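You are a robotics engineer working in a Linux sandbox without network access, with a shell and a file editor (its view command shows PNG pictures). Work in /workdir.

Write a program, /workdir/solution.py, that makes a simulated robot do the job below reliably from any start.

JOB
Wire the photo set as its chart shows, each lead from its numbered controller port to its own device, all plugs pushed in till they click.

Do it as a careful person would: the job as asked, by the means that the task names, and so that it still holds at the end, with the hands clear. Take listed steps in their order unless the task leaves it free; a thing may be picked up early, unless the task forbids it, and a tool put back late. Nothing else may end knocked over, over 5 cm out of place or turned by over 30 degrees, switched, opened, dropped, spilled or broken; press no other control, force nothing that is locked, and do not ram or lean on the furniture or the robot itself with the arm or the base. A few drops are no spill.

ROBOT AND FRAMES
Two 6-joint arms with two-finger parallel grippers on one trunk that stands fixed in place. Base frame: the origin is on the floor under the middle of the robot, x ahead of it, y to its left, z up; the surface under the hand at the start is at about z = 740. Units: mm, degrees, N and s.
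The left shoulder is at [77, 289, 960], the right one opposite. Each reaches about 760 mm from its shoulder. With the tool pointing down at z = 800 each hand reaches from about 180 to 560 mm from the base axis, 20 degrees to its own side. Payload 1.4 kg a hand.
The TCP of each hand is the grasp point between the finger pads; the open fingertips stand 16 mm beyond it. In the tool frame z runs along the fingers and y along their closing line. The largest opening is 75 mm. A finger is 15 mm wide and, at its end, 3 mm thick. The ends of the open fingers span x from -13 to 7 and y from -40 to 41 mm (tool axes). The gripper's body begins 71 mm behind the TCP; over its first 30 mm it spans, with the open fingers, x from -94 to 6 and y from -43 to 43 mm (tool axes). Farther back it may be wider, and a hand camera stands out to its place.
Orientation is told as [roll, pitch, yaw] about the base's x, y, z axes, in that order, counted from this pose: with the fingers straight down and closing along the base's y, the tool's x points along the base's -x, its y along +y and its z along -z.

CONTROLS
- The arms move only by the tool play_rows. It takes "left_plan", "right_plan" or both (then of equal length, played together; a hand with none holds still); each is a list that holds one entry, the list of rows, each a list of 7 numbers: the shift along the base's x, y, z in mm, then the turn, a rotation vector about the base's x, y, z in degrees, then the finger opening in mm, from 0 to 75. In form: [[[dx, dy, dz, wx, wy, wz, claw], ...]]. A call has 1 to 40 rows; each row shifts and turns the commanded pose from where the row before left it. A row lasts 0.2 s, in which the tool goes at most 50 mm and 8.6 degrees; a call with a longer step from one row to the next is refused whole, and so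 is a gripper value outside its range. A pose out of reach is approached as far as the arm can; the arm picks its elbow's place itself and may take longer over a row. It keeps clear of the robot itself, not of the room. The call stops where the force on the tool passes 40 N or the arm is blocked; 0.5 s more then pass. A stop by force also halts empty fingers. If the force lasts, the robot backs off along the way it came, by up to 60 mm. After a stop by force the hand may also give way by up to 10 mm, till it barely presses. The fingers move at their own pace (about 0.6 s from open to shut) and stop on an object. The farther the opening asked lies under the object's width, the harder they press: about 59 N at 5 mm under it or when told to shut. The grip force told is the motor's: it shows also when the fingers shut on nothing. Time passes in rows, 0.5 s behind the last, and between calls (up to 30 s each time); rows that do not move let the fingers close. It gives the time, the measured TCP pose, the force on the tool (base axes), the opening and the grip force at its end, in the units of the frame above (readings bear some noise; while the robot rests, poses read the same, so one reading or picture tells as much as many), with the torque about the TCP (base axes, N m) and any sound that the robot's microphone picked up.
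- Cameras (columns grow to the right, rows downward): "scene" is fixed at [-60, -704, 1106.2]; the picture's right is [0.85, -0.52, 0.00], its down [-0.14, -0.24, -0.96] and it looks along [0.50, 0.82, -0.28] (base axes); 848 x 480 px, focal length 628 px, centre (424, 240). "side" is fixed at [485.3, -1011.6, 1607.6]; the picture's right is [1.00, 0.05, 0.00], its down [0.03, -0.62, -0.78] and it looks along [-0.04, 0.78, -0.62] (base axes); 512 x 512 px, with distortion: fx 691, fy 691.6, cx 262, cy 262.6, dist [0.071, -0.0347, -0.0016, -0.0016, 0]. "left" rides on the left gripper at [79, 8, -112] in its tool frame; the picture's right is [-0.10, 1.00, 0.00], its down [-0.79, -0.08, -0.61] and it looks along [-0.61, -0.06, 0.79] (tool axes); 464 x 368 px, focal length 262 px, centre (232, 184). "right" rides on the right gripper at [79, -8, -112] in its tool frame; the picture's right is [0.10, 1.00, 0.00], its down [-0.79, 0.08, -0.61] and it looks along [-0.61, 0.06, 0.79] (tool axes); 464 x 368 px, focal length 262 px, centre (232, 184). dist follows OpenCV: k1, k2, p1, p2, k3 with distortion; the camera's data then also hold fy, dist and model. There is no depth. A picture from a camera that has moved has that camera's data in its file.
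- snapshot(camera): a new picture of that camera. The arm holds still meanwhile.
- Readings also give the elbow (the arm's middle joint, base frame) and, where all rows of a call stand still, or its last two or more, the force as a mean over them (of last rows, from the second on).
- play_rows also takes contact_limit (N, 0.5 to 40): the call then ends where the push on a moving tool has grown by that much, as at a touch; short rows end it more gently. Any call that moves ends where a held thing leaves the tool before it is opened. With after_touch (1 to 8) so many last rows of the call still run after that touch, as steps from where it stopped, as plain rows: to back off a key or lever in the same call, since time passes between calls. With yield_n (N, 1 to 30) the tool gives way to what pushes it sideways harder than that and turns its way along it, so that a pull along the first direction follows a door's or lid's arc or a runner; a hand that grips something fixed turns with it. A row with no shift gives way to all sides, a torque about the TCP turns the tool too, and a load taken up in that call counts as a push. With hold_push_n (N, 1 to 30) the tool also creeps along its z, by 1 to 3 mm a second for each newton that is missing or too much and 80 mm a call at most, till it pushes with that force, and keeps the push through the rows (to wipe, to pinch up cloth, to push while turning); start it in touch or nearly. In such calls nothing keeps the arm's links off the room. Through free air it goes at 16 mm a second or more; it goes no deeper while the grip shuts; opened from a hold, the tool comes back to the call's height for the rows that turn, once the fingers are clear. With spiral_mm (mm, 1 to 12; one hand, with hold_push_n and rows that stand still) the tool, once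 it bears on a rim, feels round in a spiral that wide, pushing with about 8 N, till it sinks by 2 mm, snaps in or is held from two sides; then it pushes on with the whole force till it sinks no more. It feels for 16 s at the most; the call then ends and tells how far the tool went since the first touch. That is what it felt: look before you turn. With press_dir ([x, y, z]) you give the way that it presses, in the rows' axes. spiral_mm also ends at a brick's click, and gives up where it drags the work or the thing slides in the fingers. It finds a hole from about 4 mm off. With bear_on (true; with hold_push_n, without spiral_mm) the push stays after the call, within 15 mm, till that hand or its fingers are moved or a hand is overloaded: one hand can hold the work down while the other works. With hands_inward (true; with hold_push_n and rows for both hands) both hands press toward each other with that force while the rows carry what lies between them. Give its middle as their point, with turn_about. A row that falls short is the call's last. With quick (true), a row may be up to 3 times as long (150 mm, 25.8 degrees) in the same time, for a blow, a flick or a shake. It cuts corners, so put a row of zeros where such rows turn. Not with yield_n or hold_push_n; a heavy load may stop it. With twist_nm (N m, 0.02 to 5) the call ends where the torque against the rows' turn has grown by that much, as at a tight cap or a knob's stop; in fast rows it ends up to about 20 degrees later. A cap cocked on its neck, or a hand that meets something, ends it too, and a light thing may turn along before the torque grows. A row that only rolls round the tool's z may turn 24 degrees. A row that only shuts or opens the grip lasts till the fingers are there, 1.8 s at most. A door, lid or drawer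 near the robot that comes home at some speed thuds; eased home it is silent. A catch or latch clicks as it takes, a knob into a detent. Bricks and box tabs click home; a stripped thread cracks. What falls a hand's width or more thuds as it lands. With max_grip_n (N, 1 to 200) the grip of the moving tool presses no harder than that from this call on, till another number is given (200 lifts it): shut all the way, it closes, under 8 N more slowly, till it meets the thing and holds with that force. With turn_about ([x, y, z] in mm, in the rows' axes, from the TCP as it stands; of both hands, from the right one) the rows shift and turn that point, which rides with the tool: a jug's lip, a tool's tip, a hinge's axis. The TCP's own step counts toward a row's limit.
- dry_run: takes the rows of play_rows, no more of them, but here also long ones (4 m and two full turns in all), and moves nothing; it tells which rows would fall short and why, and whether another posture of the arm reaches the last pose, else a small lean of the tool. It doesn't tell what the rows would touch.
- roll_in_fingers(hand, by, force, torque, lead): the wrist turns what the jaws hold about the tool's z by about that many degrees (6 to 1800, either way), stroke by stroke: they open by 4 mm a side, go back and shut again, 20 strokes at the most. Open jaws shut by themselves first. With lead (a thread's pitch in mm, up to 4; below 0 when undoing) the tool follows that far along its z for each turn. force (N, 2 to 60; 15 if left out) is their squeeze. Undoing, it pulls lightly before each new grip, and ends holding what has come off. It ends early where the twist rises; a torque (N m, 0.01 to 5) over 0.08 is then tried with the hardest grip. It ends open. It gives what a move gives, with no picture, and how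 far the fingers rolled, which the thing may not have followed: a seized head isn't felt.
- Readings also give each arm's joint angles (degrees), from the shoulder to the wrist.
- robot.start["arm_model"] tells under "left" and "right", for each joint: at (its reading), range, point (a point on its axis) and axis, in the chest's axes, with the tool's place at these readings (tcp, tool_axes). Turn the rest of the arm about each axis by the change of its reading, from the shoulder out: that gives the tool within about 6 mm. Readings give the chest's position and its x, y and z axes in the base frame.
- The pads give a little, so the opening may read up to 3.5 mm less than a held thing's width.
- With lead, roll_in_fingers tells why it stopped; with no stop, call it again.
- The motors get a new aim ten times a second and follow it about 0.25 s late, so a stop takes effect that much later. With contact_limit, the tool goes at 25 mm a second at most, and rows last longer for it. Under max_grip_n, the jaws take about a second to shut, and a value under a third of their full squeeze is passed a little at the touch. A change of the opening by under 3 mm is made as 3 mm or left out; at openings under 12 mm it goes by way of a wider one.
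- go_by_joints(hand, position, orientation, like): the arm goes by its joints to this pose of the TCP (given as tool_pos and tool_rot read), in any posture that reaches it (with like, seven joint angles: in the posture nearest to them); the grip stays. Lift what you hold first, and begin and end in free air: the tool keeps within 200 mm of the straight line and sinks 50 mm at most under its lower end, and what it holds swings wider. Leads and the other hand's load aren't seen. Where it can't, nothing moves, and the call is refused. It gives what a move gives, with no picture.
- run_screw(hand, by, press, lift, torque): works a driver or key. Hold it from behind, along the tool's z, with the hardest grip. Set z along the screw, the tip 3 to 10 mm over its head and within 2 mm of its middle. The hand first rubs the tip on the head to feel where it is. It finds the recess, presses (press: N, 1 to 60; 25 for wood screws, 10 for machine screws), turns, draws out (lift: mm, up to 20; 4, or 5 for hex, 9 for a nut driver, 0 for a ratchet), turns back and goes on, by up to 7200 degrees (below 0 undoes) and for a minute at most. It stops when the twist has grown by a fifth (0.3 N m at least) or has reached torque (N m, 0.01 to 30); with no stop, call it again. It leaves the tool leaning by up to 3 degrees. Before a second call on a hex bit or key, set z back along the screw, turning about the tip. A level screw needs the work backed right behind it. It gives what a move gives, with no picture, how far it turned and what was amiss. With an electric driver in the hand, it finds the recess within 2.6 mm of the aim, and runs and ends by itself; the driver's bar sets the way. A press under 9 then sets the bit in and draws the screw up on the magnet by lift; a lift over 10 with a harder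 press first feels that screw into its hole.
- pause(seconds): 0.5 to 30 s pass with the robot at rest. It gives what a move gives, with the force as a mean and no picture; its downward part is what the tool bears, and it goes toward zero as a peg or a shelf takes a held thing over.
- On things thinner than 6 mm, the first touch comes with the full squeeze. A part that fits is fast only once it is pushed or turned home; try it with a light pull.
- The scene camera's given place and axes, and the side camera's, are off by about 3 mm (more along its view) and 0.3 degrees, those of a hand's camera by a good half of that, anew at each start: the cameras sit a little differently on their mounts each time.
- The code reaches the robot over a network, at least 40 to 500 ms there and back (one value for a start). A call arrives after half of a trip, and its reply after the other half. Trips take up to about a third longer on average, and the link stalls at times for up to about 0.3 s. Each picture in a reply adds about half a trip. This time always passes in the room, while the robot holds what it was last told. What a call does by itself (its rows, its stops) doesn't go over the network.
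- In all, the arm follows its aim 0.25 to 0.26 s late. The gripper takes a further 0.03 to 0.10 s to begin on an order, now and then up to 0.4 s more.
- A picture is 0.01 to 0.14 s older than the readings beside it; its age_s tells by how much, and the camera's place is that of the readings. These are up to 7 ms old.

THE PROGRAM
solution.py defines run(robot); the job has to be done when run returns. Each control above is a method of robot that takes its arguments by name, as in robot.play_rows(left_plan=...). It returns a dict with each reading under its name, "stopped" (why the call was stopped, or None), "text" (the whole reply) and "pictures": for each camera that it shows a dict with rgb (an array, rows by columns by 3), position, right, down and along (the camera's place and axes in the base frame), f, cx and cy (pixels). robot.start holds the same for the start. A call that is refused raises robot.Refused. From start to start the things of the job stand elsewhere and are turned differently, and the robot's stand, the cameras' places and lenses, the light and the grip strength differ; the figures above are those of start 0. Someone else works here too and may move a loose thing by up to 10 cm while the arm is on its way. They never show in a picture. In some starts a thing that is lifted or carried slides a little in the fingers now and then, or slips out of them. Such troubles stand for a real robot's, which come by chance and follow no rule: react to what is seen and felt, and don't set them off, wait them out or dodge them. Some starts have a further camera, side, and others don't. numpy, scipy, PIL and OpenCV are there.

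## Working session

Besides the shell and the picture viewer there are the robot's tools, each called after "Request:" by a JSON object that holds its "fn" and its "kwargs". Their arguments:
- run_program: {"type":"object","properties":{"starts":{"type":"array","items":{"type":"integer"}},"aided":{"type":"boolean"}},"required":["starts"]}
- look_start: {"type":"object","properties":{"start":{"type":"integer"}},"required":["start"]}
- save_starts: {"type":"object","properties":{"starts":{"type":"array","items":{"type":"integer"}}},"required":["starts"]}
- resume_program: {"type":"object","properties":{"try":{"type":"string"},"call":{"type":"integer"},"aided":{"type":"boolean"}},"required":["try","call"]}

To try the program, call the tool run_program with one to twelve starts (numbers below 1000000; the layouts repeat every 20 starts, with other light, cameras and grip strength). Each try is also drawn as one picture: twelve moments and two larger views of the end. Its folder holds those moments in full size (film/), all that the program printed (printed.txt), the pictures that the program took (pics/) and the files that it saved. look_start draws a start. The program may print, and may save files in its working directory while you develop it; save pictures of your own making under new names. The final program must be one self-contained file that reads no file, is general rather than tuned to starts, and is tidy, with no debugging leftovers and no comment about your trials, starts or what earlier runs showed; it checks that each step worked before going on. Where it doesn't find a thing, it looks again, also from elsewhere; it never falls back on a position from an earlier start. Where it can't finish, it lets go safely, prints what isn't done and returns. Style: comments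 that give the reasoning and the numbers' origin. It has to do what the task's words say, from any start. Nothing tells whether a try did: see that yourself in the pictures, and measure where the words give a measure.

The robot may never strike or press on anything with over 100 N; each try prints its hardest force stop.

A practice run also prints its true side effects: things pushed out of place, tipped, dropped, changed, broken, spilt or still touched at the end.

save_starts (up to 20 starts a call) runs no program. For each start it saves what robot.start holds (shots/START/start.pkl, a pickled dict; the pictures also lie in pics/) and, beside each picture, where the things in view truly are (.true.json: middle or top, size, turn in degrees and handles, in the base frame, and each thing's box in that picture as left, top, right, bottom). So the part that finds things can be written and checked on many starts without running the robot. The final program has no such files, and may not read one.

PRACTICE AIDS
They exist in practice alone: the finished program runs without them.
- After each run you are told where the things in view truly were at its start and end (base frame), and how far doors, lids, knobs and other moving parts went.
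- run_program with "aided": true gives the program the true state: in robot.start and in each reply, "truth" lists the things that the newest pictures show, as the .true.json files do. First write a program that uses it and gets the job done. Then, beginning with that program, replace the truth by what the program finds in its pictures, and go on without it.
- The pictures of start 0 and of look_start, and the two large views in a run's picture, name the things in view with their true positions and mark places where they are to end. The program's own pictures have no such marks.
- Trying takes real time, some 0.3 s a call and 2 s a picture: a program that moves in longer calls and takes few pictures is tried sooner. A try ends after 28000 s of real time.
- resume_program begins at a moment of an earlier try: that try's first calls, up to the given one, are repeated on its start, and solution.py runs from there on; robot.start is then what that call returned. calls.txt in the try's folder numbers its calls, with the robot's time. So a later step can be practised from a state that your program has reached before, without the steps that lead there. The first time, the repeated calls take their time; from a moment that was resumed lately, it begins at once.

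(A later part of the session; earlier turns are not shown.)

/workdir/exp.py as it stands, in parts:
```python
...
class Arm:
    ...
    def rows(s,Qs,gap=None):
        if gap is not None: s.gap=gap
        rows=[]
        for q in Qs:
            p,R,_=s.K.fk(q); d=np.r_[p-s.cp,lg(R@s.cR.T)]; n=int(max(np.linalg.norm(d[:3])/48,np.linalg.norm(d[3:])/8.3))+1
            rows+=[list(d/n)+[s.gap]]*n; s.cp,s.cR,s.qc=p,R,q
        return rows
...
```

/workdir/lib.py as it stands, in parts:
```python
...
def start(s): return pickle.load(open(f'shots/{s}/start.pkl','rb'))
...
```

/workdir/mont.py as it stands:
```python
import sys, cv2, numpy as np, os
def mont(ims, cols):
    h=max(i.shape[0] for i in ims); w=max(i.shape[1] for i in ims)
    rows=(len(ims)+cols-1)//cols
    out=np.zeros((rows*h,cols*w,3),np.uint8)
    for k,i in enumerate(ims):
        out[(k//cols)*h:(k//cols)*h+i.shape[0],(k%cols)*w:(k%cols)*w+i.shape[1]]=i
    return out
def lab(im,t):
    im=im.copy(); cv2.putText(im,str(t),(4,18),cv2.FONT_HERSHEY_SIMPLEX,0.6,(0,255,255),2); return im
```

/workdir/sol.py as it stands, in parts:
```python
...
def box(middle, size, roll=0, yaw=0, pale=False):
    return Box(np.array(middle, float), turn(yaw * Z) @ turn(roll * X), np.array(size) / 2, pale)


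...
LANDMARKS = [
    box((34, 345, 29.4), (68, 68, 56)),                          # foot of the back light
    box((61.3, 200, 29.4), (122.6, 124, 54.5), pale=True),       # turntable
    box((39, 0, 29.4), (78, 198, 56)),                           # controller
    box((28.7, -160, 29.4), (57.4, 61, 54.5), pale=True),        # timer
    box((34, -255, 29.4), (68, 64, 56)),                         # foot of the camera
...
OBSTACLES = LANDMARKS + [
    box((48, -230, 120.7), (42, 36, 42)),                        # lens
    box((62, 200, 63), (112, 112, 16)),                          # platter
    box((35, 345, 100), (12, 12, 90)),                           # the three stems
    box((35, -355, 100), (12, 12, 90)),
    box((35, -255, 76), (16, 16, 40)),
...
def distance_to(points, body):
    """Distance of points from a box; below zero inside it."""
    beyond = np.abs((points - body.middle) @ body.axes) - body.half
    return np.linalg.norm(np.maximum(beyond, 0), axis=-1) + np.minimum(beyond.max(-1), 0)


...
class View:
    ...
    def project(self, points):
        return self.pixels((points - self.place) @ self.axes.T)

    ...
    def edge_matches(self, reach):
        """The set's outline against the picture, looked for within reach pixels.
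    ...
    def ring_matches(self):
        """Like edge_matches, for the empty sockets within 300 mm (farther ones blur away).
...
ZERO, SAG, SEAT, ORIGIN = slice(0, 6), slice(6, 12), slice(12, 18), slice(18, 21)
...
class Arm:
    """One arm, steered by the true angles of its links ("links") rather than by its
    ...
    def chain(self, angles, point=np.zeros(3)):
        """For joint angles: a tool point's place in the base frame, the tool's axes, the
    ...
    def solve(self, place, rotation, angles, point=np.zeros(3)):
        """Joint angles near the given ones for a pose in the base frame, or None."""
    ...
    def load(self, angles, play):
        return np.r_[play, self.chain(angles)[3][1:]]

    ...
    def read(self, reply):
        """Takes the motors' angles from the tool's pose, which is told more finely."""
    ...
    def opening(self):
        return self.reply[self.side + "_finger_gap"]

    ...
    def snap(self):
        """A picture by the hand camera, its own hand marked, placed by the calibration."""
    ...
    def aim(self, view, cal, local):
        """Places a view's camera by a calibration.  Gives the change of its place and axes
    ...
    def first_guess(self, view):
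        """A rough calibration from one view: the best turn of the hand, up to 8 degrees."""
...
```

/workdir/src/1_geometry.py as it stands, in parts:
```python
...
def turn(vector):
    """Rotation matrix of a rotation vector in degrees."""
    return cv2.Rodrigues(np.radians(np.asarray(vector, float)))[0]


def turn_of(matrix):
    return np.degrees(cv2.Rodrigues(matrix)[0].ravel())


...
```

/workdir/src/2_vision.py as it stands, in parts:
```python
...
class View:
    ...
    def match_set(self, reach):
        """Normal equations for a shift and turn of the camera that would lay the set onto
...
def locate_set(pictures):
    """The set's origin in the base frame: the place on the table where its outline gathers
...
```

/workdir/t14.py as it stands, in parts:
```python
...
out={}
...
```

View /workdir/start0/pics/000_side.png

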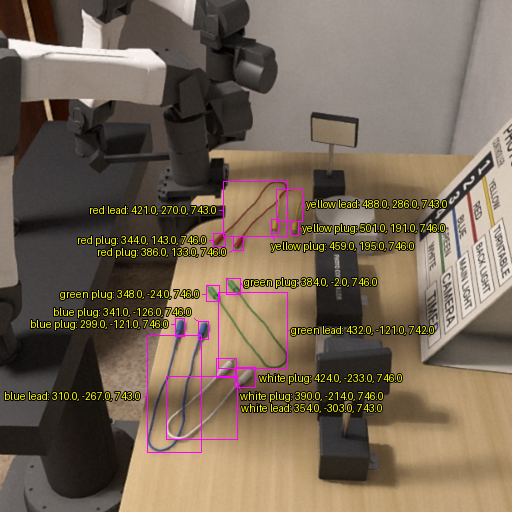

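```bash
cd /workdir; ls runs; ls runs/013_start0; cat t14.py; cat t13.py; cat vv.py
```

```text
002_start0
003_start11
003_start12
003_start3
003_start6
004_start6
005_start11
005_start6
006_start6
007_start6
008_start6
009_start6
010_start6
011_start6
012_start6
013_start0
013_start1
013_start6
calls.txt
film
film.png
log.pkl
out.txt
pics
printed.txt
solution.py
from vv import *
import glob,sys,sol
import matplotlib; matplotlib.use('Agg'); import matplotlib.pyplot as plt
class Fake:
    def __init__(s,st): s.start=st; s.e=None
    def snapshot(s,camera): return dict(pictures={camera:s.e['pic']})
out={}
for f in sorted(glob.glob(sys.argv[1])):
    D=pickle.load(open(f,'rb')); R=Fake(D['start']); o=locate_set(R.start['pictures']); o=np.array([540 if o[0]>515 else 490,min((-130,-80,-30,20,70),key=lambda v:abs(v-o[1])),740.])
    for side in ('right','left'):
        A=Arm(R,side,o); rows=[]; A.cal[SAG]=0
        for k,e in enumerate(D['log']):
            if e['cam']!=side: continue
            R.e=e; prev=A.motors; A.read(e['read']); v=A.snap(); best=None
            A.cov=np.diag(np.r_[[3.]*6,[1e-3]*15]**2)
            for mode in (0,1):
                if mode==0 and 'place' not in e: continue
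                if mode==0: v.place,v.axes=e['place'].copy(),e['axes'].copy()
                else: A.aim(v,A.first_guess(v),np.zeros(6))
                p0=v.place.copy()
                for reach in (12,9,7,5,4,3,2,2):
                    M,g,n,m=v.match_set(reach); M=M+np.diag([1/100]*3+[1/9]*3); x=np.linalg.solve(M,g+np.r_[(p0-v.place)/100,0,0,0]); v.place=v.place+x[:3]; v.axes=v.axes@turn(x[3:]).T
                if best is None or n/max(m,1)>best[0]: best=(n/max(m,1),v.place.copy(),v.axes.copy(),np.linalg.inv(M),m)
                if best[0]>0.75: break
            if best[0]<0.65 or best[4]<90: continue
            rot=best[2].T@A.seat[1].T; links=A.solve(best[1]+o,rot,v.motors,A.seat[0]); J=np.linalg.inv(A.chain(links,A.seat[0])[2]); sd=np.sqrt(np.diag(J@best[3]@J.T))
            rows.append(np.r_[k,links-v.motors,v.load,sd,v.motors,v.motors-prev,A.opening()])
        out[f.split('/')[1]+side]=np.array(rows)
pickle.dump(out,open('t14.pkl','wb'))
fig,ax=plt.subplots(len(out),6,figsize=(16,2.1*len(out)))
for a,(n,r) in zip(ax,out.items()):
    for j in range(6):
        a[j].errorbar(r[:,7+j] if j else r[:,19],r[:,1+j],r[:,13+j],fmt='none',alpha=.3); a[j].scatter(r[:,7+j] if j else r[:,19],r[:,1+j],c=np.sign(r[:,25+j]),s=10,cmap='bwr'); a[j].set_title(f'{n[4:]} j{j+1}',fontsize=8)
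plt.tight_layout(); plt.savefig('view/a.png',dpi=90)
from vv import *
import glob,sys,time
class Fake:
    def __init__(s,st): s.start=st; s.e=None
    def snapshot(s,camera): return dict(pictures={camera:s.e['pic']})
ims=[]
for f in sorted(glob.glob(sys.argv[1])):
    D=pickle.load(open(f,'rb')); R=Fake(D['start']); o=locate_set(R.start['pictures']); print(f,o)
    for side in ('right','left'):
        A=Arm(R,side,o); views=[]; E=[e for e in D['log'] if e['cam']==side and 'place' not in e][:6]
        for e in E:
            R.e=e; A.read(e['read']); views.append(A.snap())
        ok=A.calibrate(views); print(side,ok,A.cal[ZERO],A.cal[SAG].round(2).tolist(),A.cal[SEAT],A.cal[ORIGIN])
        if sys.argv[2:]==[side]:
            for v,e in zip(views,E):
                im=e['pic']['rgb'].copy()
                for q in v.project(set_outline(v.place)[0]): cv2.circle(im,tuple(q.round().astype(int)),0,(255,0,255),-1)
                ims.append(im)
if ims: save(ims,3)
from sol import *
import pickle
from mont import *
def mk(e):
    v=View(e['pic']); v.place=e['place']; v.axes=e['axes']
    if 'free' in e: v.free=e['free'].astype(np.float32)
    return v
def outline(v,p,im,col,k=1,off=(0,0)):
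    eye=v.place-p.middle; side=unit(np.cross(p.axis,eye)); up=np.cross(side,p.axis)
    for a in (-13,13):
        pts=v.project(np.array([p.middle+a*p.axis+5.75*(np.cos(t)*up+np.sin(t)*side) for t in np.linspace(0,6.283,24)]))
        cv2.polylines(im,[(((pts-off)+.5)*k*16).astype(np.int32)],False,col,1,cv2.LINE_AA,4)
    for sg in (-1,1):
        pts=v.project(np.array([p.middle+a*p.axis+sg*5.75*side for a in (-13,13)])); cv2.polylines(im,[(((pts-off)+.5)*k*16).astype(np.int32)],False,col,1,cv2.LINE_AA,4)
    pts=v.project(np.array([p.middle+a*p.axis for a in (13,23)])); cv2.polylines(im,[(((pts-off)+.5)*k*16).astype(np.int32)],False,col,1,cv2.LINE_AA,4)
def crop(v,rgb,c,n=40,k=4):
    u=np.clip(v.project(c).round().astype(int)-n,0,[rgb.shape[1]-2*n,rgb.shape[0]-2*n]); return cv2.resize(np.ascontiguousarray(rgb[u[1]:u[1]+2*n,u[0]:u[0]+2*n]),None,fx=k,fy=k,interpolation=cv2.INTER_CUBIC),u
def save(ims,cols): cv2.imwrite('/workdir/view/a.png',mont(ims,cols)[...,::-1])
```

```bash
cd /workdir; cat > plot.py <<'EOF'
import numpy as np, cv2
def scatter(x,y,c=None,err=None,title='',w=260,h=170,ylim=None,xlim=None,line=False):
    im=np.full((h,w,3),255,np.uint8); x=np.asarray(x,float); y=np.asarray(y,float)
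    if len(x)==0: return im
    x0,x1=xlim or (x.min()-1e-6,x.max()+1e-6); y0,y1=ylim or (y.min()-1e-6,y.max()+1e-6)
    P=lambda a,b:(int(30+(a-x0)/(x1-x0)*(w-38)),int(h-14-(b-y0)/(y1-y0)*(h-30)))
    if x0<0<x1: cv2.line(im,P(0,y0),P(0,y1),(200,200,200))
    if y0<0<y1: cv2.line(im,P(x0,0),P(x1,0),(200,200,200))
    for i in range(len(x)):
        col=(0,0,0) if c is None else ((220,0,0) if c[i]>0 else (0,0,220) if c[i]<0 else (0,150,0))
        if err is not None: cv2.line(im,P(x[i],y[i]-err[i]),P(x[i],y[i]+err[i]),(210,210,210))
        if line and i: cv2.line(im,P(x[i-1],y[i-1]),P(x[i],y[i]),(170,170,170))
        cv2.circle(im,P(x[i],y[i]),2,col,-1)
    T=lambda s,p:cv2.putText(im,s,p,0,.33,(0,0,0),1,cv2.LINE_AA)
    T(title,(35,10)); T(f'{y1:.1f}',(0,20)); T(f'{y0:.1f}',(0,h-14)); T(f'{x0:.1f}',(28,h-2)); T(f'{x1:.1f}',(w-35,h-2))
    return im
def show(rows): cv2.imwrite('/workdir/view/a.png',np.vstack([np.hstack(r) for r in rows])[...,::-1])
EOF
python - <<'EOF'
import re
s=open('/workdir/t14.py').read()
s=s.replace("import matplotlib; matplotlib.use('Agg'); import matplotlib.pyplot as plt\n","import plot\n")
s=s[:s.index('fig,ax=')]+'''plot.show([[plot.scatter(r[:,7+j] if j else r[:,19],r[:,1+j],np.sign(r[:,25+j]),r[:,13+j],f'{n[4:]} j{j+1}',ylim=(np.median(r[:,1+j])-1.5,np.median(r[:,1+j])+1.5)) for j in range(6)] for n,r in out.items() if len(r)])\n'''
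open('/workdir/t14.py','w').write(s)
EOF
time python t14.py 'runs/013*/log.pkl'
```

```text
real	0m32.273s
user	0m30.928s
sys	0m1.293s
```

View /workdir/view/a.png

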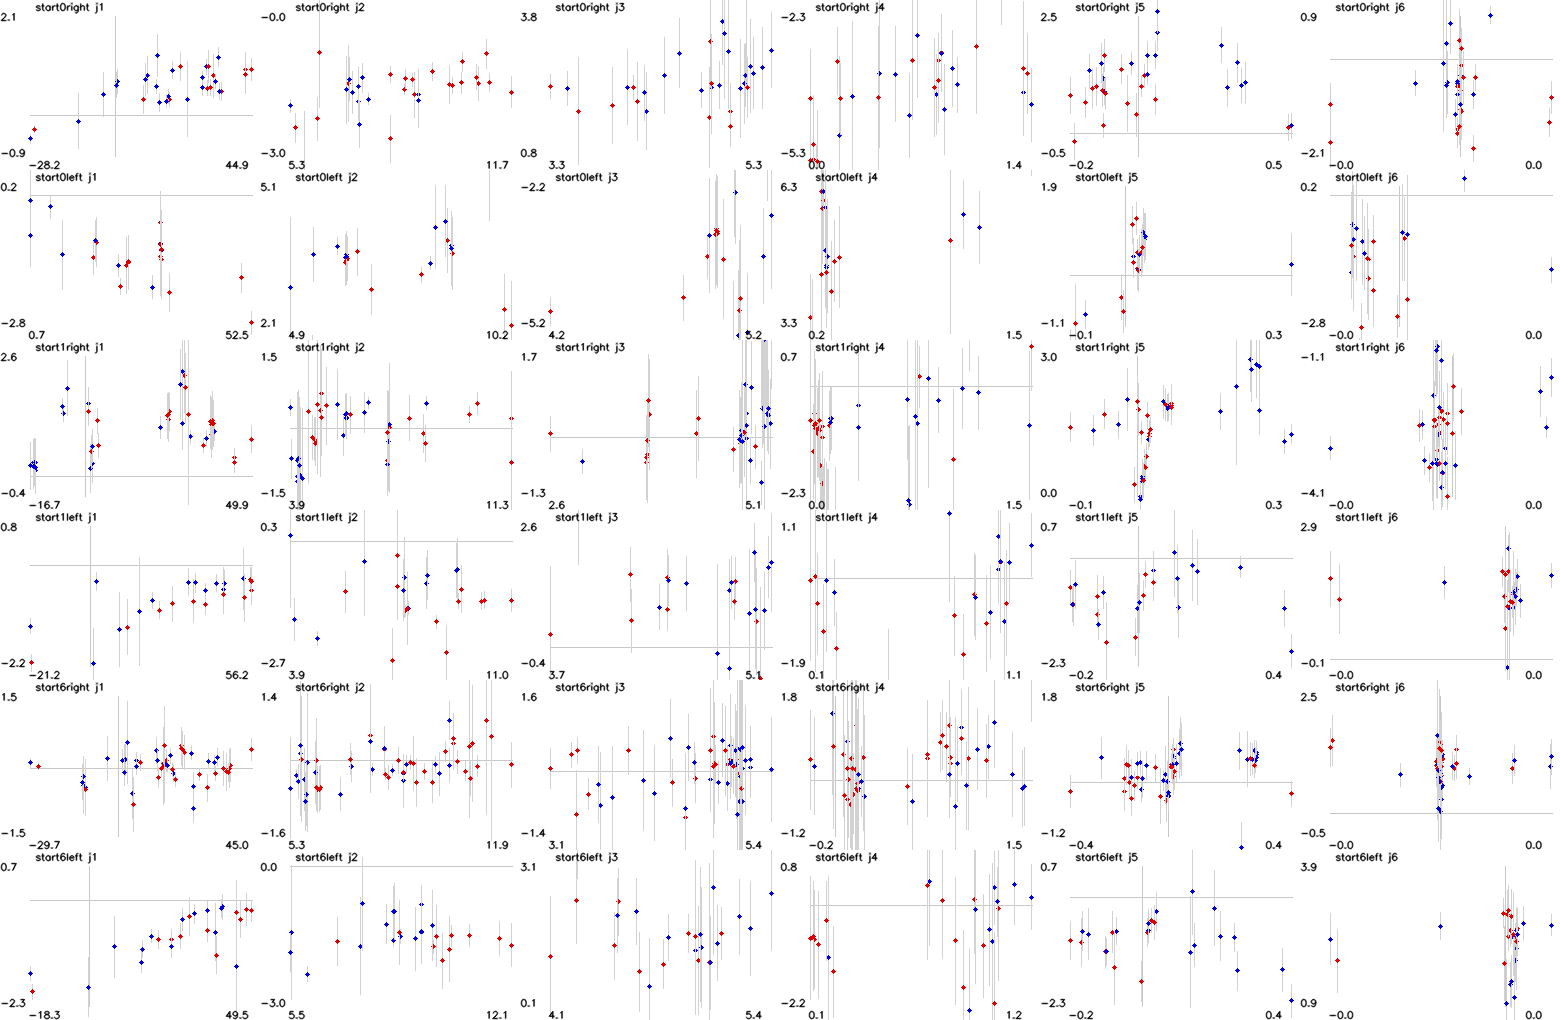

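```bash
cd /workdir; cat > t15.py <<'EOF'
# free camera fits of all logged views -> t15.pkl
from vv import *
import glob,sys,sol
class Fake:
    def __init__(s,st): s.start=st; s.e=None
    def snapshot(s,camera): return dict(pictures={camera:s.e['pic']})
out={}
for f in sorted(glob.glob(sys.argv[1])):
    D=pickle.load(open(f,'rb')); R=Fake(D['start']); o=locate_set(R.start['pictures']); o=np.array([540 if o[0]>515 else 490,min((-130,-80,-30,20,70),key=lambda v:abs(v-o[1])),740.])
    for side in ('right','left'):
        A=Arm(R,side,o); rows=[]; A.cal[SAG]=0
        for k,e in enumerate(D['log']):
            if e['cam']!=side: continue
            R.e=e; prev=A.motors; A.read(e['read']); v=A.snap(); best=None
            A.cov=np.diag(np.r_[[3.]*6,[1e-3]*(len(A.cal)-6)]**2)
            for mode in (0,1):
                if mode==0 and 'place' not in e: continue
                if mode==0: v.place,v.axes=e['place'].copy(),e['axes'].copy()
                else: A.aim(v,A.first_guess(v),np.zeros(6))
                p0=v.place.copy()
                for reach in (12,9,7,5,4,3,2,2,2):
                    M,g,n,m=v.match_set(reach); P=np.diag([1/400]*3+[1/25]*3); x=np.linalg.solve(M+P,g+np.r_[(p0-v.place)/400,0,0,0]); v.place=v.place+x[:3]; v.axes=v.axes@turn(x[3:]).T
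                if best is None or n/max(m,1)>best[0]: best=(n/max(m,1),v.place.copy(),v.axes.copy(),M,m)
                if best[0]>0.75: break
            if best[0]<0.65 or best[4]<60: continue
            rows.append(dict(k=k,place=best[1],axes=best[2],M=best[3],motors=v.motors,prev=prev,gap=A.opening(),fit=best[0],m=best[4]))
        out[f.split('/')[1][4:]+side]=dict(start={k:v for k,v in D['start'].items() if k!='truth'},side=side,o=o,rows=rows)
pickle.dump(out,open('t15.pkl','wb'))
EOF
python t15.py 'runs/01[123]*/log.pkl'
cat > t16.py <<'EOF'
from vv import *
import plot,sys
D=pickle.load(open('t15.pkl','rb'))
class F: pass
def feats(A,r,use,tau):
    q=r['motors']; load=A.chain(q)[3]; d=np.clip((q-r['prev'])/1.0,-1,1); f=[];sp=[]
    f.append(np.ones(6)); sp.append([3]*6)
    f.append(np.r_[d[0],load[1:]]); sp.append([.3,.1,.15,.4,.6,.6])
    if 'play' in use: f.append(np.tanh(load/tau)); sp.append([1e-3,1e-3,1e-3,.6,.6,.6])
    if 'dir' in use: f.append(d); sp.append([1e-3,.3,.3,.3,.3,.5])
    if 'scale' in use: f.append((q-A.at)/50); sp.append([1]*6)
    if 'ecc' in use: f+= [np.sin(np.radians(q)),np.cos(np.radians(q))]; sp+=[[1]*6]*2
    if 'ecc2' in use: f+= [np.sin(np.radians(2*q)),np.cos(np.radians(2*q))]; sp+=[[.6]*6]*2
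    return np.array(f),np.ravel(sp)
def fit(d,use,tau=.03,ls=np.array([.15,.1,.12,.2,.25,.25]),os=1):
    R=F(); R.start=d['start']; A=Arm(R,d['side'],d['o']); rows=d['rows']
    Fs=[feats(A,r,use,tau)[0] for r in rows]; sp=np.r_[feats(A,rows[0],use,tau)[1],[1.5]*3,[.2]*3,os,os,os,[.5 if 'base' in use else 1e-3]*3]; x=np.zeros(len(sp)); n=Fs[0].size; w=np.ones(len(rows))
    for it in range(6):
        H=np.diag(sp**-2.); g=-H@x; chi=[];loc=[]; ld=0
        for i,(r,f) in enumerate(zip(rows,Fs)):
            links=r['motors']+(f*x[:n].reshape(-1,6)).sum(0)
            p,Rt,J,_=A.chain(links,A.seat[0]+x[n:n+3]); B=turn(x[n+9:]); ax=B@Rt@turn(x[n+3:n+6])@A.seat[1]; p=B@(p-d['o']-x[n+6:n+9])
            e=np.r_[r['place']-p,turn_of(r['axes'].T@ax.T)]
            Jb=np.r_[np.radians(np.cross(np.eye(3),p)).T,np.eye(3)]
            S=np.concatenate([J*ff for ff in f]+[block_diag(Rt,Rt),-np.eye(6,3),Jb],1)
            C=np.linalg.inv(r['M']+np.diag([1/400]*3+[1/25]*3))+J@np.diag(ls**2)@J.T; W=np.linalg.inv(C); c=e@W@e; chi.append(c); w[i]=1/(1+c/20) if it>1 else 1
            H+=w[i]*S.T@W@S; g+=w[i]*S.T@W@e; loc.append(np.diag(ls**2)@J.T@W@e); ld+=np.linalg.slogdet(C)[1]
        x=x+np.linalg.solve(H,g)
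    chi=np.array(chi); ev=(26*np.log(1+chi/20)).sum()+(x**2/sp**2).sum()+np.linalg.slogdet(H)[1]+2*np.log(sp).sum()+ld
    return x,chi,ev,np.array(loc),A
if __name__=='__main__':
    keys=[k for k in D if len(D[k]['rows'])>12]; print([(k,len(D[k]['rows'])) for k in keys])
    base=None
    for use in ('','play','dir','scale','ecc','ecc2','base','play dir','play scale','play ecc','play ecc2','play base','play dir scale','play dir ecc','play dir ecc ecc2'):
        res=[fit(D[k],use.split()) for k in keys]; ev=np.array([r[2] for r in res]); base=ev if base is None else base
        print(f'{use:20}',(ev-base).round(),int((ev-base).sum()),'chi',np.array([np.median(r[1]) for r in res]))
EOF
python t16.py
```

```text
[('start6right', 54), ('start6left', 24), ('start0right', 33), ('start0left', 23), ('start1right', 46), ('start1left', 26)]
                     [0. 0. 0. 0. 0. 0.] 0 chi [ 2.5  2.8  8.1 12.3  4.2  3.8]
play                 [  0.   3. -12. -36.  -3.   1.] -46 chi [ 2.5  2.9  7.4 10.7  4.   3.6]
dir                  [  3.   7. -31. -62.   3.   1.] -80 chi [2.2 2.5 7.1 9.4 3.6 3.2]
scale                [ 16.   6.  -5. -63.   4.  12.] -29 chi [2.4 2.9 8.1 9.3 3.6 3.7]
ecc                  [ 16.   4. -13. -70.   0.   8.] -55 chi [2.1 2.4 7.3 9.1 3.3 3.6]
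ecc2                 [ 23.   6. -15. -64.   2.   9.] -38 chi [2.2 2.3 6.5 9.7 3.2 3.4]
base                 [-12. -18. -29. -31. -47. -20.] -156 chi [2.  2.2 7.8 9.1 2.7 2.2]
play dir             [  6.  10. -36. -90.   0.   2.] -106 chi [2.1 2.5 6.5 5.  3.5 3.1]
play scale           [ 15.   6. -20. -80.   6.   9.] -62 chi [2.4 2.7 5.8 9.1 3.7 3.4]
play ecc             [ 16.   5. -24. -85.   1.   7.] -79 chi [2.2 2.2 6.4 8.6 3.3 3.2]
play ecc2            [ 24.   8. -22. -76.   3.  11.] -53 chi [2.1 2.2 6.  8.8 3.2 3.4]
play base            [ -9. -14. -45. -52. -49. -18.] -187 chi [2.1 2.1 6.2 8.9 2.9 2.2]
play dir scale       [  22.   10.  -39. -112.   16.    9.] -93 chi [2.1 2.1 6.5 5.1 3.4 3. ]
play dir ecc         [  25.   11.  -41. -120.   13.    9.] -103 chi [1.9 1.9 6.2 5.1 3.1 2.8]
play dir ecc ecc2    [  36.   19.  -34. -120.   21.   18.] -60 chi [1.7 1.8 5.9 5.4 3.  2.6]
```

```bash
cd /workdir; cat > t17.py <<'EOF'
from t16 import *
keys=[k for k in D if len(D[k]['rows'])>12]
np.set_printoptions(precision=2,suppress=True,linewidth=200)
base=None
for use,kw in (('base',{}),('base',dict(os=6)),('',dict(os=6)),('base play dir',dict(os=6)),('base play dir',dict(os=6,tau=.1)),('base play dir',dict(os=6,tau=.3)),('base play dir scale',dict(os=6)),('base play dir ecc',dict(os=6)),('base dir',dict(os=6))):
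    res=[fit(D[k],use.split(),**kw) for k in keys]; ev=np.array([r[2] for r in res]); base=ev if base is None else base
    print(f'{use:20}',kw,(ev-base).round(),int((ev-base).sum()),'chi',np.array([np.median(r[1]) for r in res]))
for k in keys:
    x,chi,ev,loc,A=fit(D[k],'base play dir'.split(),os=6,tau=.1); print(k,D[k]['start']['chest position'],np.array(D[k]['start']['chest axes'])[0]); print('  zero',x[:6],'sag',x[6:12],'\n  play',x[15:18],'dir',x[19:24],'seat',x[24:30],'org',x[30:33],'base',x[33:],'loc',loc.std(0))
EOF
python t17.py
```

```text
base                 {} [0. 0. 0. 0. 0. 0.] 0 chi [2.04 2.18 7.8  9.08 2.7  2.15]
base                 {'os': 6} [-21.  -0.  -1. -59. -14.  -0.] -96 chi [1.72 1.96 6.76 7.8  2.92 2.29]
                     {'os': 6} [ 11.  18.  18. -51.  39.  23.] 57 chi [2.66 3.07 8.8  9.47 3.99 3.63]
base play dir        {'os': 6} [ -10.   12.  -44. -132.  -18.    8.] -183 chi [1.4  1.74 5.75 4.42 2.38 1.72]
base play dir        {'os': 6, 'tau': 0.1} [ -12.   10.  -65. -131.  -21.    7.] -211 chi [1.41 1.7  5.11 4.43 2.35 1.68]
base play dir        {'os': 6, 'tau': 0.3} [ -15.    9.  -64. -128.  -23.    6.] -213 chi [1.35 1.86 5.52 4.44 2.33 1.68]
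base play dir scale  {'os': 6} [   7.   22.  -32. -131.   -5.   21.] -117 chi [1.32 1.33 4.72 4.34 2.18 1.92]
base play dir ecc    {'os': 6} [  11.   23.  -37. -130.   -3.   21.] -114 chi [1.27 1.22 5.13 4.28 2.06 1.52]
base dir             {'os': 6} [ -17.    8.  -37. -125.  -20.    5.] -186 chi [1.35 1.92 6.08 4.43 2.38 1.82]
start6right [-0.1, -0.1, 960.1] [ 1. -0.  0.]
  zero [ 0.01  0.11  0.16 -0.32  0.22  1.2 ] sag [-0.11  0.05  0.05  0.5  -0.09  0.02] 
  play [0.04 0.13 0.24] dir [-0.04 -0.01 -0.02 -0.13 -0.09] seat [ 1.64  0.41 -0.98 -0.13  0.07 -0.01] org [-4.99 -0.56 -7.45] base [ 0.01 -0.86  0.12] loc [0.07 0.04 0.03 0.08 0.12 0.12]
start6left [-0.1, -0.1, 960.1] [ 1. -0.  0.]
  zero [-0.66  0.11 -0.4  -0.67 -1.42  2.58] sag [-0.12  0.04  0.06  0.49 -0.05 -0.02] 
  play [ 0.06  0.12 -0.15] dir [-0.04  0.01 -0.05 -0.13 -0.08] seat [ 1.08  0.06 -2.86 -0.16 -0.18 -0.01] org [ 1.45 -3.6  -5.07] base [ 0.21 -0.67 -0.13] loc [0.06 0.03 0.04 0.07 0.05 0.08]
start0right [0.1, 0.0, 960.1] [ 1. -0.  0.]
  zero [ 0.25 -0.43  0.07 -4.03  0.72 -0.87] sag [-0.07  0.08  0.09  0.42 -0.41  0.04] 
  play [1.31 0.23 0.43] dir [-0.02  0.08  0.01 -0.3  -0.38] seat [-1.43 -0.76  0.24 -0.13 -0.21  0.03] org [ 3.79  0.07 -5.06] base [-0.11 -0.88 -0.12] loc [0.14 0.08 0.09 0.19 0.2  0.29]
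start0left [0.1, 0.0, 960.1] [ 1. -0.  0.]
  zero [-0.98  0.05 -0.18  4.92 -0.58 -0.78] sag [-0.11  0.01  0.03  0.33  0.03  0.01] 
  play [0.21 0.62 0.1 ] dir [ 0.03  0.15 -0.3  -0.12 -0.53] seat [-0.53  1.54  2.1  -0.1  -0.13 -0.06] org [-18.18   4.23   0.87] base [ 0.41 -0.63 -0.46] loc [0.1  0.05 0.09 0.25 0.15 0.21]
start1right [-0.0, -0.1, 960.0] [ 1. -0.  0.]
  zero [ 0.42  0.09  0.   -0.37  1.05 -3.11] sag [-0.09  0.04  0.05  0.55  0.02  0.01] 
  play [0.21 0.28 0.11] dir [-0.01  0.02 -0.12 -0.05 -0.2 ] seat [-0.49 -0.83  1.65 -0.04 -0.12  0.02] org [-3.74 -3.66 -5.3 ] base [-0.01 -0.99 -0.02] loc [0.08 0.03 0.03 0.08 0.11 0.13]
start1left [-0.0, -0.1, 960.0] [ 1. -0.  0.]
  zero [-0.58 -0.    0.53 -1.25 -1.11  1.79] sag [-0.09  0.03  0.04  0.48 -0.17 -0.02] 
  play [-0.   0.2 -0.2] dir [-0.05 -0.03 -0.17 -0.1  -0.09] seat [-1.4   0.62 -1.57  0.05 -0.05 -0.03] org [ 0.17 -2.07 -6.22] base [ 0.15 -0.69 -0.09] loc [0.08 0.04 0.05 0.08 0.12 0.09]
```

```bash
cd /workdir; grep -h -E "GRIP|close" runs/013_start*/out.txt | cut -c1-150 | head -70
```

```text
28/20   close white [-118.7 -208.2    5.8] 57.83 0.76 [-118.6 -204.7    6.    57.     0. ]
32/23 GRIP white 10.4 [-123.4 -208.3    1.    57.3    0.7   34.5]
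103/63   close white [-162.8 -145.9    5.8] 80.83 0.79 [-163.8 -144.     6.    80.     0. ]
106/66 GRIP white 10.1 [-165.  -147.6    2.    80.5    0.6   35. ]
166/93   close green [-160.9   22.9    5.8] 124.17 0.82 [-156.4   26.3    6.   122.     0. ]
170/96 GRIP green 10.7 [-160.7   20.2    3.8  124.3    0.5   41.2]
205/115   close green [-230.7   -5.7    5.8] 143.0 0.82 [-232.    -0.7    6.   -40.     0. ]
209/118 GRIP green 10.7 [-230.    -5.     4.8  142.3   -0.1   35. ]
268/152   close blue [-199.3  -62.1    5.8] 120.83 0.84 [-198.5  -61.     6.   118.    -1. ]
272/155 GRIP blue 11.1 [-199.6  -61.5    4.8  120.6    0.1   35. ]
319/178   close blue [-237.   -92.     5.8] 103.5 0.79 [-238.5  -91.     6.   102.     0. ]
323/181 GRIP blue 10.9 [-239.8  -93.9    4.   103.5    0.3   34.7]
418/236   close yellow [-45.8 212.7   5.8] -106.0 0.06 [-40.5 221.    6.  -94.    0. ]
427/240   close yellow [-38.2 230.6   5.8] -96.0 0.84 [-40.5 221.    6.  -94.    0. ]
430/243 GRIP yellow 10.4 [-33.6 230.2   5.2 -79.6   0.7  34.9]
509/281   close yellow [-46.6 244.8   5.8] 64.5 0.34 [-101.5  173.     6.  -132.     0. ]
30/20   close white [ -35.  -242.2    5.8] -74.0 0.33 [ -34.9 -240.9    6.   106.     0. ]
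47/27   close white [ -35.3 -243.3    5.8] 106.33 0.79 [ -34.9 -240.9    6.   106.     0. ]
59/32   close white [ -34.9 -243.8    5.8] 107.0 0.73 [ -34.9 -240.9    6.   106.     0. ]
91/48   close green [-46.   71.7   5.8] 70.17 0.81 [-46.2  73.1   6.   70.    0. ]
95/51 GRIP green 11.0 [-44.8  70.1   4.4  68.9   0.6  42.4]
164/97   close green [-89.2  71.5   5.8] 74.33 0.87 [-89.1  72.1   6.   73.    0. ]
168/100 GRIP green 11.0 [-90.7  71.6   5.2  73.7   0.4  34.8]
212/123   close blue [-217.9  -81.3    5.8] 78.0 0.6 [-216.5  -82.     6.    77.     0. ]
221/126 GRIP blue 22.0 [-219.6  -82.     5.2   77.     0.6   34.7]
236/135   close blue [-213.4  -76.4    5.8] 85.33 0.53 [-213.5  -78.     6.    83.     0. ]
240/138 GRIP blue 12.9 [-214.2  -73.2   17.9   83.7    1.5   36.5]
255/147   close blue [-213.4  -75.2    5.8] 86.0 0.53 [-212.5  -77.     6.    84.     0. ]
264/150 GRIP blue 22.0 [-216.3  -77.8    6.    84.6    1.6   34.2]
276/157   close blue [-214.7  -78.4    5.8] 89.33 0.54 [-214.5  -80.     6.    87.     0. ]
284/160 GRIP blue 21.7 [-217.6  -78.8    6.    89.5    0.8   35.4]
297/167   close blue [-216.   -80.9    5.8] 92.0 0.56 [-215.5  -82.     6.    89.     0. ]
302/170 GRIP blue 0.0 [-216.4  -77.6   14.4   91.7    0.9   36.8]
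314/177   close blue [-214.3  -79.1    5.8] 88.5 0.7 [-213.5  -79.     6.    87.     0. ]
319/180 GRIP blue 0.0 [-208.   -78.5    6.1   85.9   -0.2   35.5]
353/203   close yellow [-97.5 261.6   5.8] -74.17 0.73 [-97.5 256.    6.  -74.    0. ]
357/206 GRIP yellow 11.0 [-96.9 261.    5.1 -73.7  -0.   35.3]
391/227   close yellow [-105.4  121.3    5.8] -54.67 0.72 [-105.5  119.     6.   -55.     0. ]
395/230 GRIP yellow 11.0 [-107.6  120.5    4.9  -55.3   -0.4   35.4]
431/251   close red [-171.7    1.8    5.8] -82.67 0.84 [-171.5    0.     6.   -81.     0. ]
435/254 GRIP red 11.0 [-172.7    2.2    5.8  -81.7   -0.6   35.1]
480/280   close red [-213.3   -5.9    5.8] -77.33 0.81 [-212.5   -4.     6.   -77.     0. ]
484/283 GRIP red 11.0 [-214.8   -5.6    6.7  -76.6   -0.6   35.1]
31/20   close white [ -63.  -157.3    5.8] 124.5 0.86 [ -63.4 -156.7    6.   124.     0. ]
35/23 GRIP white 11.2 [ -62.7 -156.9    3.7  100.     0.2   34.8]
92/58   close white [ -41.9 -188.9    5.8] -16.33 0.81 [ -42.4 -188.4    6.   -16.     0. ]
96/61 GRIP white 10.9 [ -43.3 -189.2    3.8  -15.7   -0.3   34.8]
142/85   close green [-72.8   3.4   5.8] 80.17 0.83 [-72.9   5.    6.   79.    0. ]
146/88 GRIP green 11.1 [-75.2   3.5   4.7  79.9   0.7  42.1]
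231/144   close green [ -29.2 -255.8    5.8] -20.0 0.5 [ -33.4 -256.5    9.   -15.   -16. ]
235/147 GRIP green 10.9 [ -30.7 -255.4    5.4  -12.8   -4.9   41.7]
268/167   close green [-111.5    9.4    5.8] 88.17 0.87 [-111.6   10.     6.    87.     0. ]
271/170 GRIP green 11.1 [-111.5    9.4    4.6   87.5    0.5   34.9]
321/195   close blue [-172.1 -177.2    5.8] 113.33 0.71 [-171.5 -177.     6.   111.     0. ]
326/198 GRIP blue 11.2 [-171.4 -177.7    6.8  112.9    0.5   35.3]
343/209   close blue [-122.8 -189.     5.8] 88.67 0.86 [-123.5 -188.     6.    88.    -1. ]
347/212 GRIP blue 10.9 [-120.8 -189.6    5.3   88.1    0.3   34.7]
397/237   close blue [-204.1 -252.5    5.8] 88.33 0.85 [-205.5 -252.     6.    87.     0. ]
401/240 GRIP blue 11.1 [-202.  -254.9    6.3   88.2   -0.    34.7]
488/291   close yellow [-76.8 157.4   5.8] -76.83 0.74 [-77.5 154.    6.  -77.    0. ]
492/294 GRIP yellow 10.9 [-75.7 157.5   6.1 -76.1   0.1  34.8]
532/316   close yellow [-110.4  121.2    5.8] -57.67 0.69 [-110.5  119.     6.   -58.     0. ]
536/319 GRIP yellow 10.9 [-111.2  122.1    5.9  -57.6    0.1   34.8]
577/340   close red [-181.    29.5    5.8] -86.33 0.8 [-181.5   29.     6.   -85.     0. ]
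581/343 GRIP red 10.9 [-181.9   29.3    6.8  -85.7   -0.5   35. ]
626/367   close red [-223.1   24.5    5.8] -76.17 0.77 [-223.5   26.     6.   -75.     0. ]
630/370 GRIP red 10.9 [-222.8   25.1    7.4  -75.1   -0.4   34.8]
```

```bash
cd /workdir; cat refit.py; head -c 1500 runs/013_start0/calls.txt
```

```text
from vv import *
import sol,glob,random
V=[e for e in pickle.load(open('views.pkl','rb'))]
for f in glob.glob('runs/013*/log.pkl'):
    for k,e in enumerate(pickle.load(open(f,'rb'))['log']):
        if 'place' in e:
            v=mk(e); p,R=e['frame']; v.cover([p-R@GRIP+pc@R.T for pc in hand_pieces(e['gap'])[:-3]],4); V.append(dict(pic=e['pic'],place=e['place'],axes=e['axes'],free=v.free>0))
random.seed(0); random.shuffle(V); V=[mk(e) for e in V]
V=[v for v in V if (lambda c:c[2]>0.7*c[3] and c[3]>140)(v.match_set(3))][:130]; print(len(V))
for n,y in zip(SOCKETS,(80,40,0,-40,-80,345,200,-160,-255,-355)): SOCKETS[n]=SOCKETS[n]._replace(y=y)
sol.SOCKET_HEIGHT=30.
P=np.array([[34.5,345,28.3,68,68.6,56.5,0,0],[62.4,200,27.5,123,127,55,0,0],[39,0,28.3,78,199.8,56.6,0,0],[29,-160,27.7,58.4,62.2,55.4,0,0],[34,-255,28.3,68.3,65,56.5,0,0],[34,-355,28.3,68,68.8,56.5,0,0],[38.4,336.5,177,98,14.5,68,12,-15.8],[38,-347,177,98,14.5,68,-12,10.1],[46.3,-262.5,120,81.7,31,53,0,0]])
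for v in V: v.place=v.place*[1,.991,1]; v.p0=v.place.copy()
def setP():
    for k,p in enumerate(P): LANDMARKS[k]=OBSTACLES[k]=box(p[:3],p[3:6],p[6],p[7],LANDMARKS[k].pale)
for it,reach in enumerate((5,4,3,3,2,2,2,2)):
    setP(); Hs=np.zeros((72,72)); g=np.zeros(72); back=[]; fit=0;tot=0
    for v in V:
        ed=v.edge_matches(reach); ri=v.ring_matches(); pts,sides,miss,w=(np.concatenate(x) for x in zip((*ed[:3],ed[3]/8),ri)); fit+=(ed[3]*(abs(ed[2])<0.7)).sum(); tot+=len(ed[0])
        sl=np.stack([((v.project(pts+0.1*a)-v.project(pts))*sides).sum(1)*10 for a in(X,Y,Z)],1); A=-np.c_[sl,np.radians(np.cross(pts-v.place,sl))]
        var=.16+.25*(sl**2).sum(1); w=w/var/(1+miss**2/(2*var+(reach/3)**2))**2; B=np.zeros((len(pts),72))
        idx=np.argmin([abs(distance_to(ed[0],b)) for b in LANDMARKS],0)
        for k,b in enumerate(LANDMARKS):
            m=np.nonzero(idx==k)[0]; loc=(pts[m]-b.middle)@b.axes; sg=np.sign(loc)*(abs(loc)>b.half-3)
            B[m,8*k:8*k+3]=sl[m]; B[m,8*k+3:8*k+6]=(sl[m]@b.axes)*sg/2; r=np.radians(np.cross(pts[m]-b.middle,sl[m])); B[m,8*k+6]=r@b.axes[:,0]; B[m,8*k+7]=r[:,2]
        Aw=A*w[:,None]; Haa=Aw.T@A+np.diag([1/25]*3+[1/4]*3); ga=Aw.T@miss+np.r_[(v.p0-v.place)/25,0,0,0]; Hab=Aw.T@B; K=np.linalg.inv(Haa)
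        Hs+=(B*w[:,None]).T@B-Hab.T@K@Hab; g+=B.T@(w*miss)-Hab.T@K@ga; back.append((K,ga,Hab))
    for k in range(6):
        for row,val in(({1:1},0),({6:1},0),({7:1},0),({0:1,3:-.5},-(P[k,0]-P[k,3]/2))):
            r=np.zeros(72)
            for j,c in row.items(): r[8*k+j]=c
            Hs+=1e5*np.outer(r,r); g+=1e5*r*val
    d=np.linalg.solve(Hs+np.eye(72)*.05,g) if it else np.zeros(72); P+=d.reshape(9,8)
    for v,(K,ga,Hab) in zip(V,back):
        x=K@(ga-Hab@d); v.place=v.place+x[:3]; v.axes=v.axes@turn(x[3:]).T
    print(it,fit/tot,abs(d).max())
print(P); print('bottom',P[:,2]-P[:,5]/2)
1 1.5 s go_by_joints
2 4.1 s play_rows
3 4.9 s go_by_joints
4 6.9 s play_rows
5 6.9 s snapshot
6 8.5 s play_rows
7 8.6 s snapshot
8 10.2 s play_rows
9 10.2 s snapshot
10 12.2 s play_rows
11 12.2 s snapshot
12 13.0 s go_by_joints
13 15.0 s play_rows
14 15.1 s snapshot
15 17.3 s play_rows
16 17.3 s snapshot
17 24.7 s play_rows
18 24.7 s snapshot
19 28.2 s play_rows
20 28.2 s snapshot
21 29.7 s play_rows
22 31.3 s play_rows
23 32.2 s play_rows
24 33.6 s play_rows
25 33.7 s snapshot
26 36.4 s play_rows
27 36.5 s snapshot
28 37.6 s play_rows
29 38.8 s play_rows
30 40.3 s play_rows
31 42.3 s play_rows
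32 44.1 s play_rows
33 45.6 s play_rows
34 47.4 s play_rows
35 49.2 s play_rows
36 51.0 s play_rows
37 52.5 s play_rows
38 54.3 s play_rows
39 55.5 s play_rows
40 56.5 s play_rows
41 56.5 s snapshot
42 57.8 s play_rows
43 59.0 s play_rows
44 60.6 s play_rows
45 62.4 s play_rows
46 64.1 s play_rows
47 65.7 s play_rows
48 67.5 s play_rows
49 69.0 s play_rows
50 69.1 s snapshot
51 73.8 s play_rows
52 78.4 s play_rows
53 83.0 s play_rows
54 87.6 s play_rows
55 92.2 s play_rows
56 93.9 s play_rows
57 94.9 s play_rows
58 96.3 s play_rows
59 97.1 s go_by_joints
60 98.9 s play_rows
61 98.9 s snapshot
62 102.7 s play_rows
63 102.8 s snapshot
64 104.2 s play_rows
65 105.5 s play_rows
66 106.5 s play_rows
67 107.8 s play_rows
68 107.9 s snapshot
69 111.6 s play_rows
70 111.6 s snapshot
71 113.0 s play_rows
72 114.3 s play_rows
73 115.7 s play_rows
74 117.9 s play_rows
75 119.7 s play_rows
76 121
```

```bash
cd /workdir; cat > refit2.py <<'EOF'
from t16 import *
import sol,glob
np.set_printoptions(precision=2,suppress=True,linewidth=200)
class Fake:
    def __init__(s,st): s.start=st; s.e=None
    def snapshot(s,camera): return dict(pictures={camera:s.e['pic']})
keys=[k for k in D if len(D[k]['rows'])>12]; use='play dir'.split(); V=[]; AR=[]
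for a,k in enumerate(keys):
    d=D[k]; L=pickle.load(open(f'runs/013_{k[:6]}/log.pkl','rb')); R=Fake(L['start']); A=Arm(R,d['side'],d['o']); x=fit(d,use,tau=.15,os=2)[0][:-3]
    sp=np.r_[feats(A,d['rows'][0],use,.15)[1],[1.5]*3,[.2]*3,2,2,1]; AR.append([A,x,sp,d['o']])
    for r in d['rows']:
        R.e=L['log'][r['k']]; A.read(R.e['read']); v=A.snap(); v.place,v.axes=r['place'].copy(),r['axes'].copy(); v.a=a; v.f=feats(A,r,use,.15)[0]; V.append(v)
P=np.array([[34,345,29.4,68,68,56,0,0],[61.3,200,29.4,122.6,124,54.5,0,0],[39,0,29.4,78,198,56,0,0],[28.7,-160,29.4,57.4,61,54.5,0,0],[34,-255,29.4,68,64,56,0,0],[34,-355,29.4,68,68,56,0,0],[38.5,338,177.2,98,15.5,68,12,-15],[38.5,-348,177.2,98,15.5,68,-12,10],[46.3,-263,120.7,81,31,52.6,0,0]])
def setP():
    for k,p in enumerate(P): LANDMARKS[k]=OBSTACLES[k]=box(p[:3],p[3:6],p[6],p[7],LANDMARKS[k].pale)
na=len(AR[0][1]); N=72+na*len(AR); ls=np.array([.1,.05,.06,.15,.15,.2])
for it,reach in enumerate((5,4,3,3,2,2,2,2,2,2)):
    setP(); Hs=np.zeros((N,N)); g=np.zeros(N); back=[]; ft=0;tot=0; chi=[]
    for v in V:
        ed=v.edge_matches(reach); ri=v.ring_matches(); pts,sides,miss,w=(np.concatenate(x) for x in zip((*ed[:3],ed[3]/8),ri)); ft+=(ed[3]*(abs(ed[2])<0.7)).sum(); tot+=len(ed[0])
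        sl=np.stack([((v.project(pts+0.1*a)-v.project(pts))*sides).sum(1)*10 for a in(X,Y,Z)],1); A=-np.c_[sl,np.radians(np.cross(pts-v.place,sl))]
        var=.16+.25*(sl**2).sum(1); w=w/var/(1+miss**2/(2*var+(reach/3)**2))**2; B=np.zeros((len(pts),N))
        idx=np.argmin([abs(distance_to(ed[0],b)) for b in LANDMARKS],0)
        for k,b in enumerate(LANDMARKS):
            m=np.nonzero(idx==k)[0]; loc=(pts[m]-b.middle)@b.axes; sg=np.sign(loc)*(abs(loc)>b.half-3)
            B[m,8*k:8*k+3]=sl[m]; B[m,8*k+3:8*k+6]=(sl[m]@b.axes)*sg/2; r=np.radians(np.cross(pts[m]-b.middle,sl[m])); B[m,8*k+6]=r@b.axes[:,0]; B[m,8*k+7]=r[:,2]
        arm,x,sp,o=AR[v.a]; n=v.f.size; links=v.motors+(v.f*x[:n].reshape(-1,6)).sum(0); p,Rt,J,_=arm.chain(links,arm.seat[0]+x[n:n+3]); ax=Rt@turn(x[n+3:n+6])@arm.seat[1]; p=p-o-x[n+6:]
        e=np.r_[v.place-p,turn_of(v.axes.T@ax.T)]; W=np.linalg.inv(J@np.diag(ls**2)@J.T+np.diag([.01]*3+[1e-4]*3)); c=e@W@e; chi.append(c); W=W/(1+c/20)
        S=np.zeros((6,N)); S[:,72+na*v.a:72+na*(v.a+1)]=np.concatenate([J*ff for ff in v.f]+[block_diag(Rt,Rt),-np.eye(6,3)],1)
        Aw=A*w[:,None]; Haa=Aw.T@A+W; ga=Aw.T@miss-W@e; Hab=Aw.T@B-W@S; K=np.linalg.inv(Haa)
        Hs+=(B*w[:,None]).T@B+S.T@W@S-Hab.T@K@Hab; g+=B.T@(w*miss)+S.T@W@e-Hab.T@K@ga; back.append((K,ga,Hab))
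    for k in range(6):
        for row,val in(({1:1},0),({6:1},0),({7:1},0),({0:1,3:-.5},-(P[k,0]-P[k,3]/2))):
            r=np.zeros(N)
            for j,c in row.items(): r[8*k+j]=c
            Hs+=1e5*np.outer(r,r); g+=1e5*r*val
    pr=np.r_[[.05]*72,np.concatenate([a[2]**-2. for a in AR])]; g[72:]-=pr[72:]*np.concatenate([a[1] for a in AR])
    d=np.linalg.solve(Hs+np.diag(pr),g); P+=d[:72].reshape(9,8)
    for a,dd in zip(AR,d[72:].reshape(len(AR),-1)): a[1]=a[1]+dd
    for v,(K,ga,Hab) in zip(V,back):
        x=K@(ga-Hab@d); v.place=v.place+x[:3]; v.axes=v.axes@turn(x[3:]).T
    print(it,round(ft/tot,3),abs(d[:72]).max().round(2),np.median(chi).round(1))
print(P); print('bottom',P[:,2]-P[:,5]/2,'top',P[:,2]+P[:,5]/2)
for k,a in zip(keys,AR): x=a[1]; print(k,'zero',x[:6],'sag',x[6:12],'\n  play',x[15:18],'dir',x[19:24],'seat',x[24:30],'org',x[30:33])
EOF
time python refit2.py
```

```text
0 0.808 0.7 105.5
1 0.798 0.43 6.2
2 0.79 0.24 2.2
3 0.784 0.12 1.7
4 0.783 0.09 1.6
5 0.78 0.06 1.5
6 0.779 0.05 1.5
7 0.779 0.05 1.4
8 0.778 0.04 1.5
9 0.778 0.03 1.5
[[  34.05  345.     29.24   68.1    68.21   55.51   -0.     -0.  ]
 [  61.48  200.     29.03  122.96  124.48   53.83    0.     -0.  ]
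 [  38.54   -0.     29.17   77.09  197.97   55.82    0.     -0.  ]
 [  28.62 -160.     29.21   57.25   60.74   54.37    0.      0.  ]
 [  34.1  -255.     29.01   68.2    64.17   55.8    -0.      0.  ]
 [  33.52 -355.     29.07   67.04   67.94   55.98   -0.      0.  ]
 [  39.55  337.87  176.98   98.12   14.76   68.8    11.9   -16.08]
 [  39.98 -348.02  176.79   97.31   15.62   68.06  -12.08   10.2 ]
 [  47.25 -263.04  120.18   80.82   31.26   52.74   -0.46    0.63]]
bottom [  1.48   2.12   1.25   2.03   1.12   1.08 142.58 142.76  93.81] top [ 57.    55.95  57.08  56.4   56.91  57.06 211.38 210.82 146.55]
start6right zero [ 0.08 -0.61  0.06 -0.19  0.36  1.16] sag [-0.11  0.07  0.09  0.36 -0.71  0.03] 
  play [0.17 0.19 0.2 ] dir [-0.03 -0.01 -0.01 -0.15 -0.1 ] seat [ 1.48  0.67 -2.17 -0.23  0.   -0.02] org [-4.67  0.2  -1.9 ]
start6left zero [-0.52 -0.89 -0.56 -0.25 -1.11  2.53] sag [-0.12  0.09  0.11  0.49 -0.26 -0.02] 
  play [-0.01  0.12 -0.1 ] dir [-0.05  0.03  0.01 -0.15 -0.08] seat [ 0.22 -0.23 -4.2  -0.07 -0.11 -0.  ] org [ 0.67 -3.18 -1.04]
start0right zero [ 0.18 -1.23 -0.27 -3.91  0.98 -0.88] sag [-0.05  0.11  0.21  0.23 -0.91  0.06] 
  play [1.5  0.24 0.42] dir [-0.03  0.13  0.1  -0.33 -0.35] seat [-1.33 -0.23 -0.8  -0.22 -0.29  0.01] org [ 4.37 -1.11 -0.68]
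start0left zero [-1.07  2.1  -1.82  5.49 -0.67 -1.47] sag [-0.15 -0.08  0.04  0.2   0.1  -0.  ] 
  play [ 0.15  1.18 -0.  ] dir [ 0.03  0.12 -0.3  -0.16 -0.53] seat [-2.96  1.38  1.61 -0.33 -0.41 -0.05] org [-12.14   1.55   0.12]
start1right zero [ 0.44 -0.53  0.11 -0.09  1.15 -3.09] sag [-0.07  0.05  0.03  0.46 -0.19  0.01] 
  play [0.23 0.48 0.08] dir [-0.   -0.01 -0.13 -0.07 -0.16] seat [-0.93 -0.41  0.82 -0.07 -0.24  0.  ] org [-2.68 -3.48 -1.11]
start1left zero [-0.35 -1.13  0.06 -0.81 -0.79  1.9 ] sag [-0.08  0.09  0.17  0.52 -0.59 -0.05] 
  play [ 0.03  0.14 -0.3 ] dir [-0.07 -0.04 -0.16 -0.14 -0.11] seat [-1.84  0.27 -3.09  0.15 -0.02 -0.02] org [-1.35 -1.85 -1.51]
real	0m26.036s
user	0m46.320s
sys	0m1.269s
```

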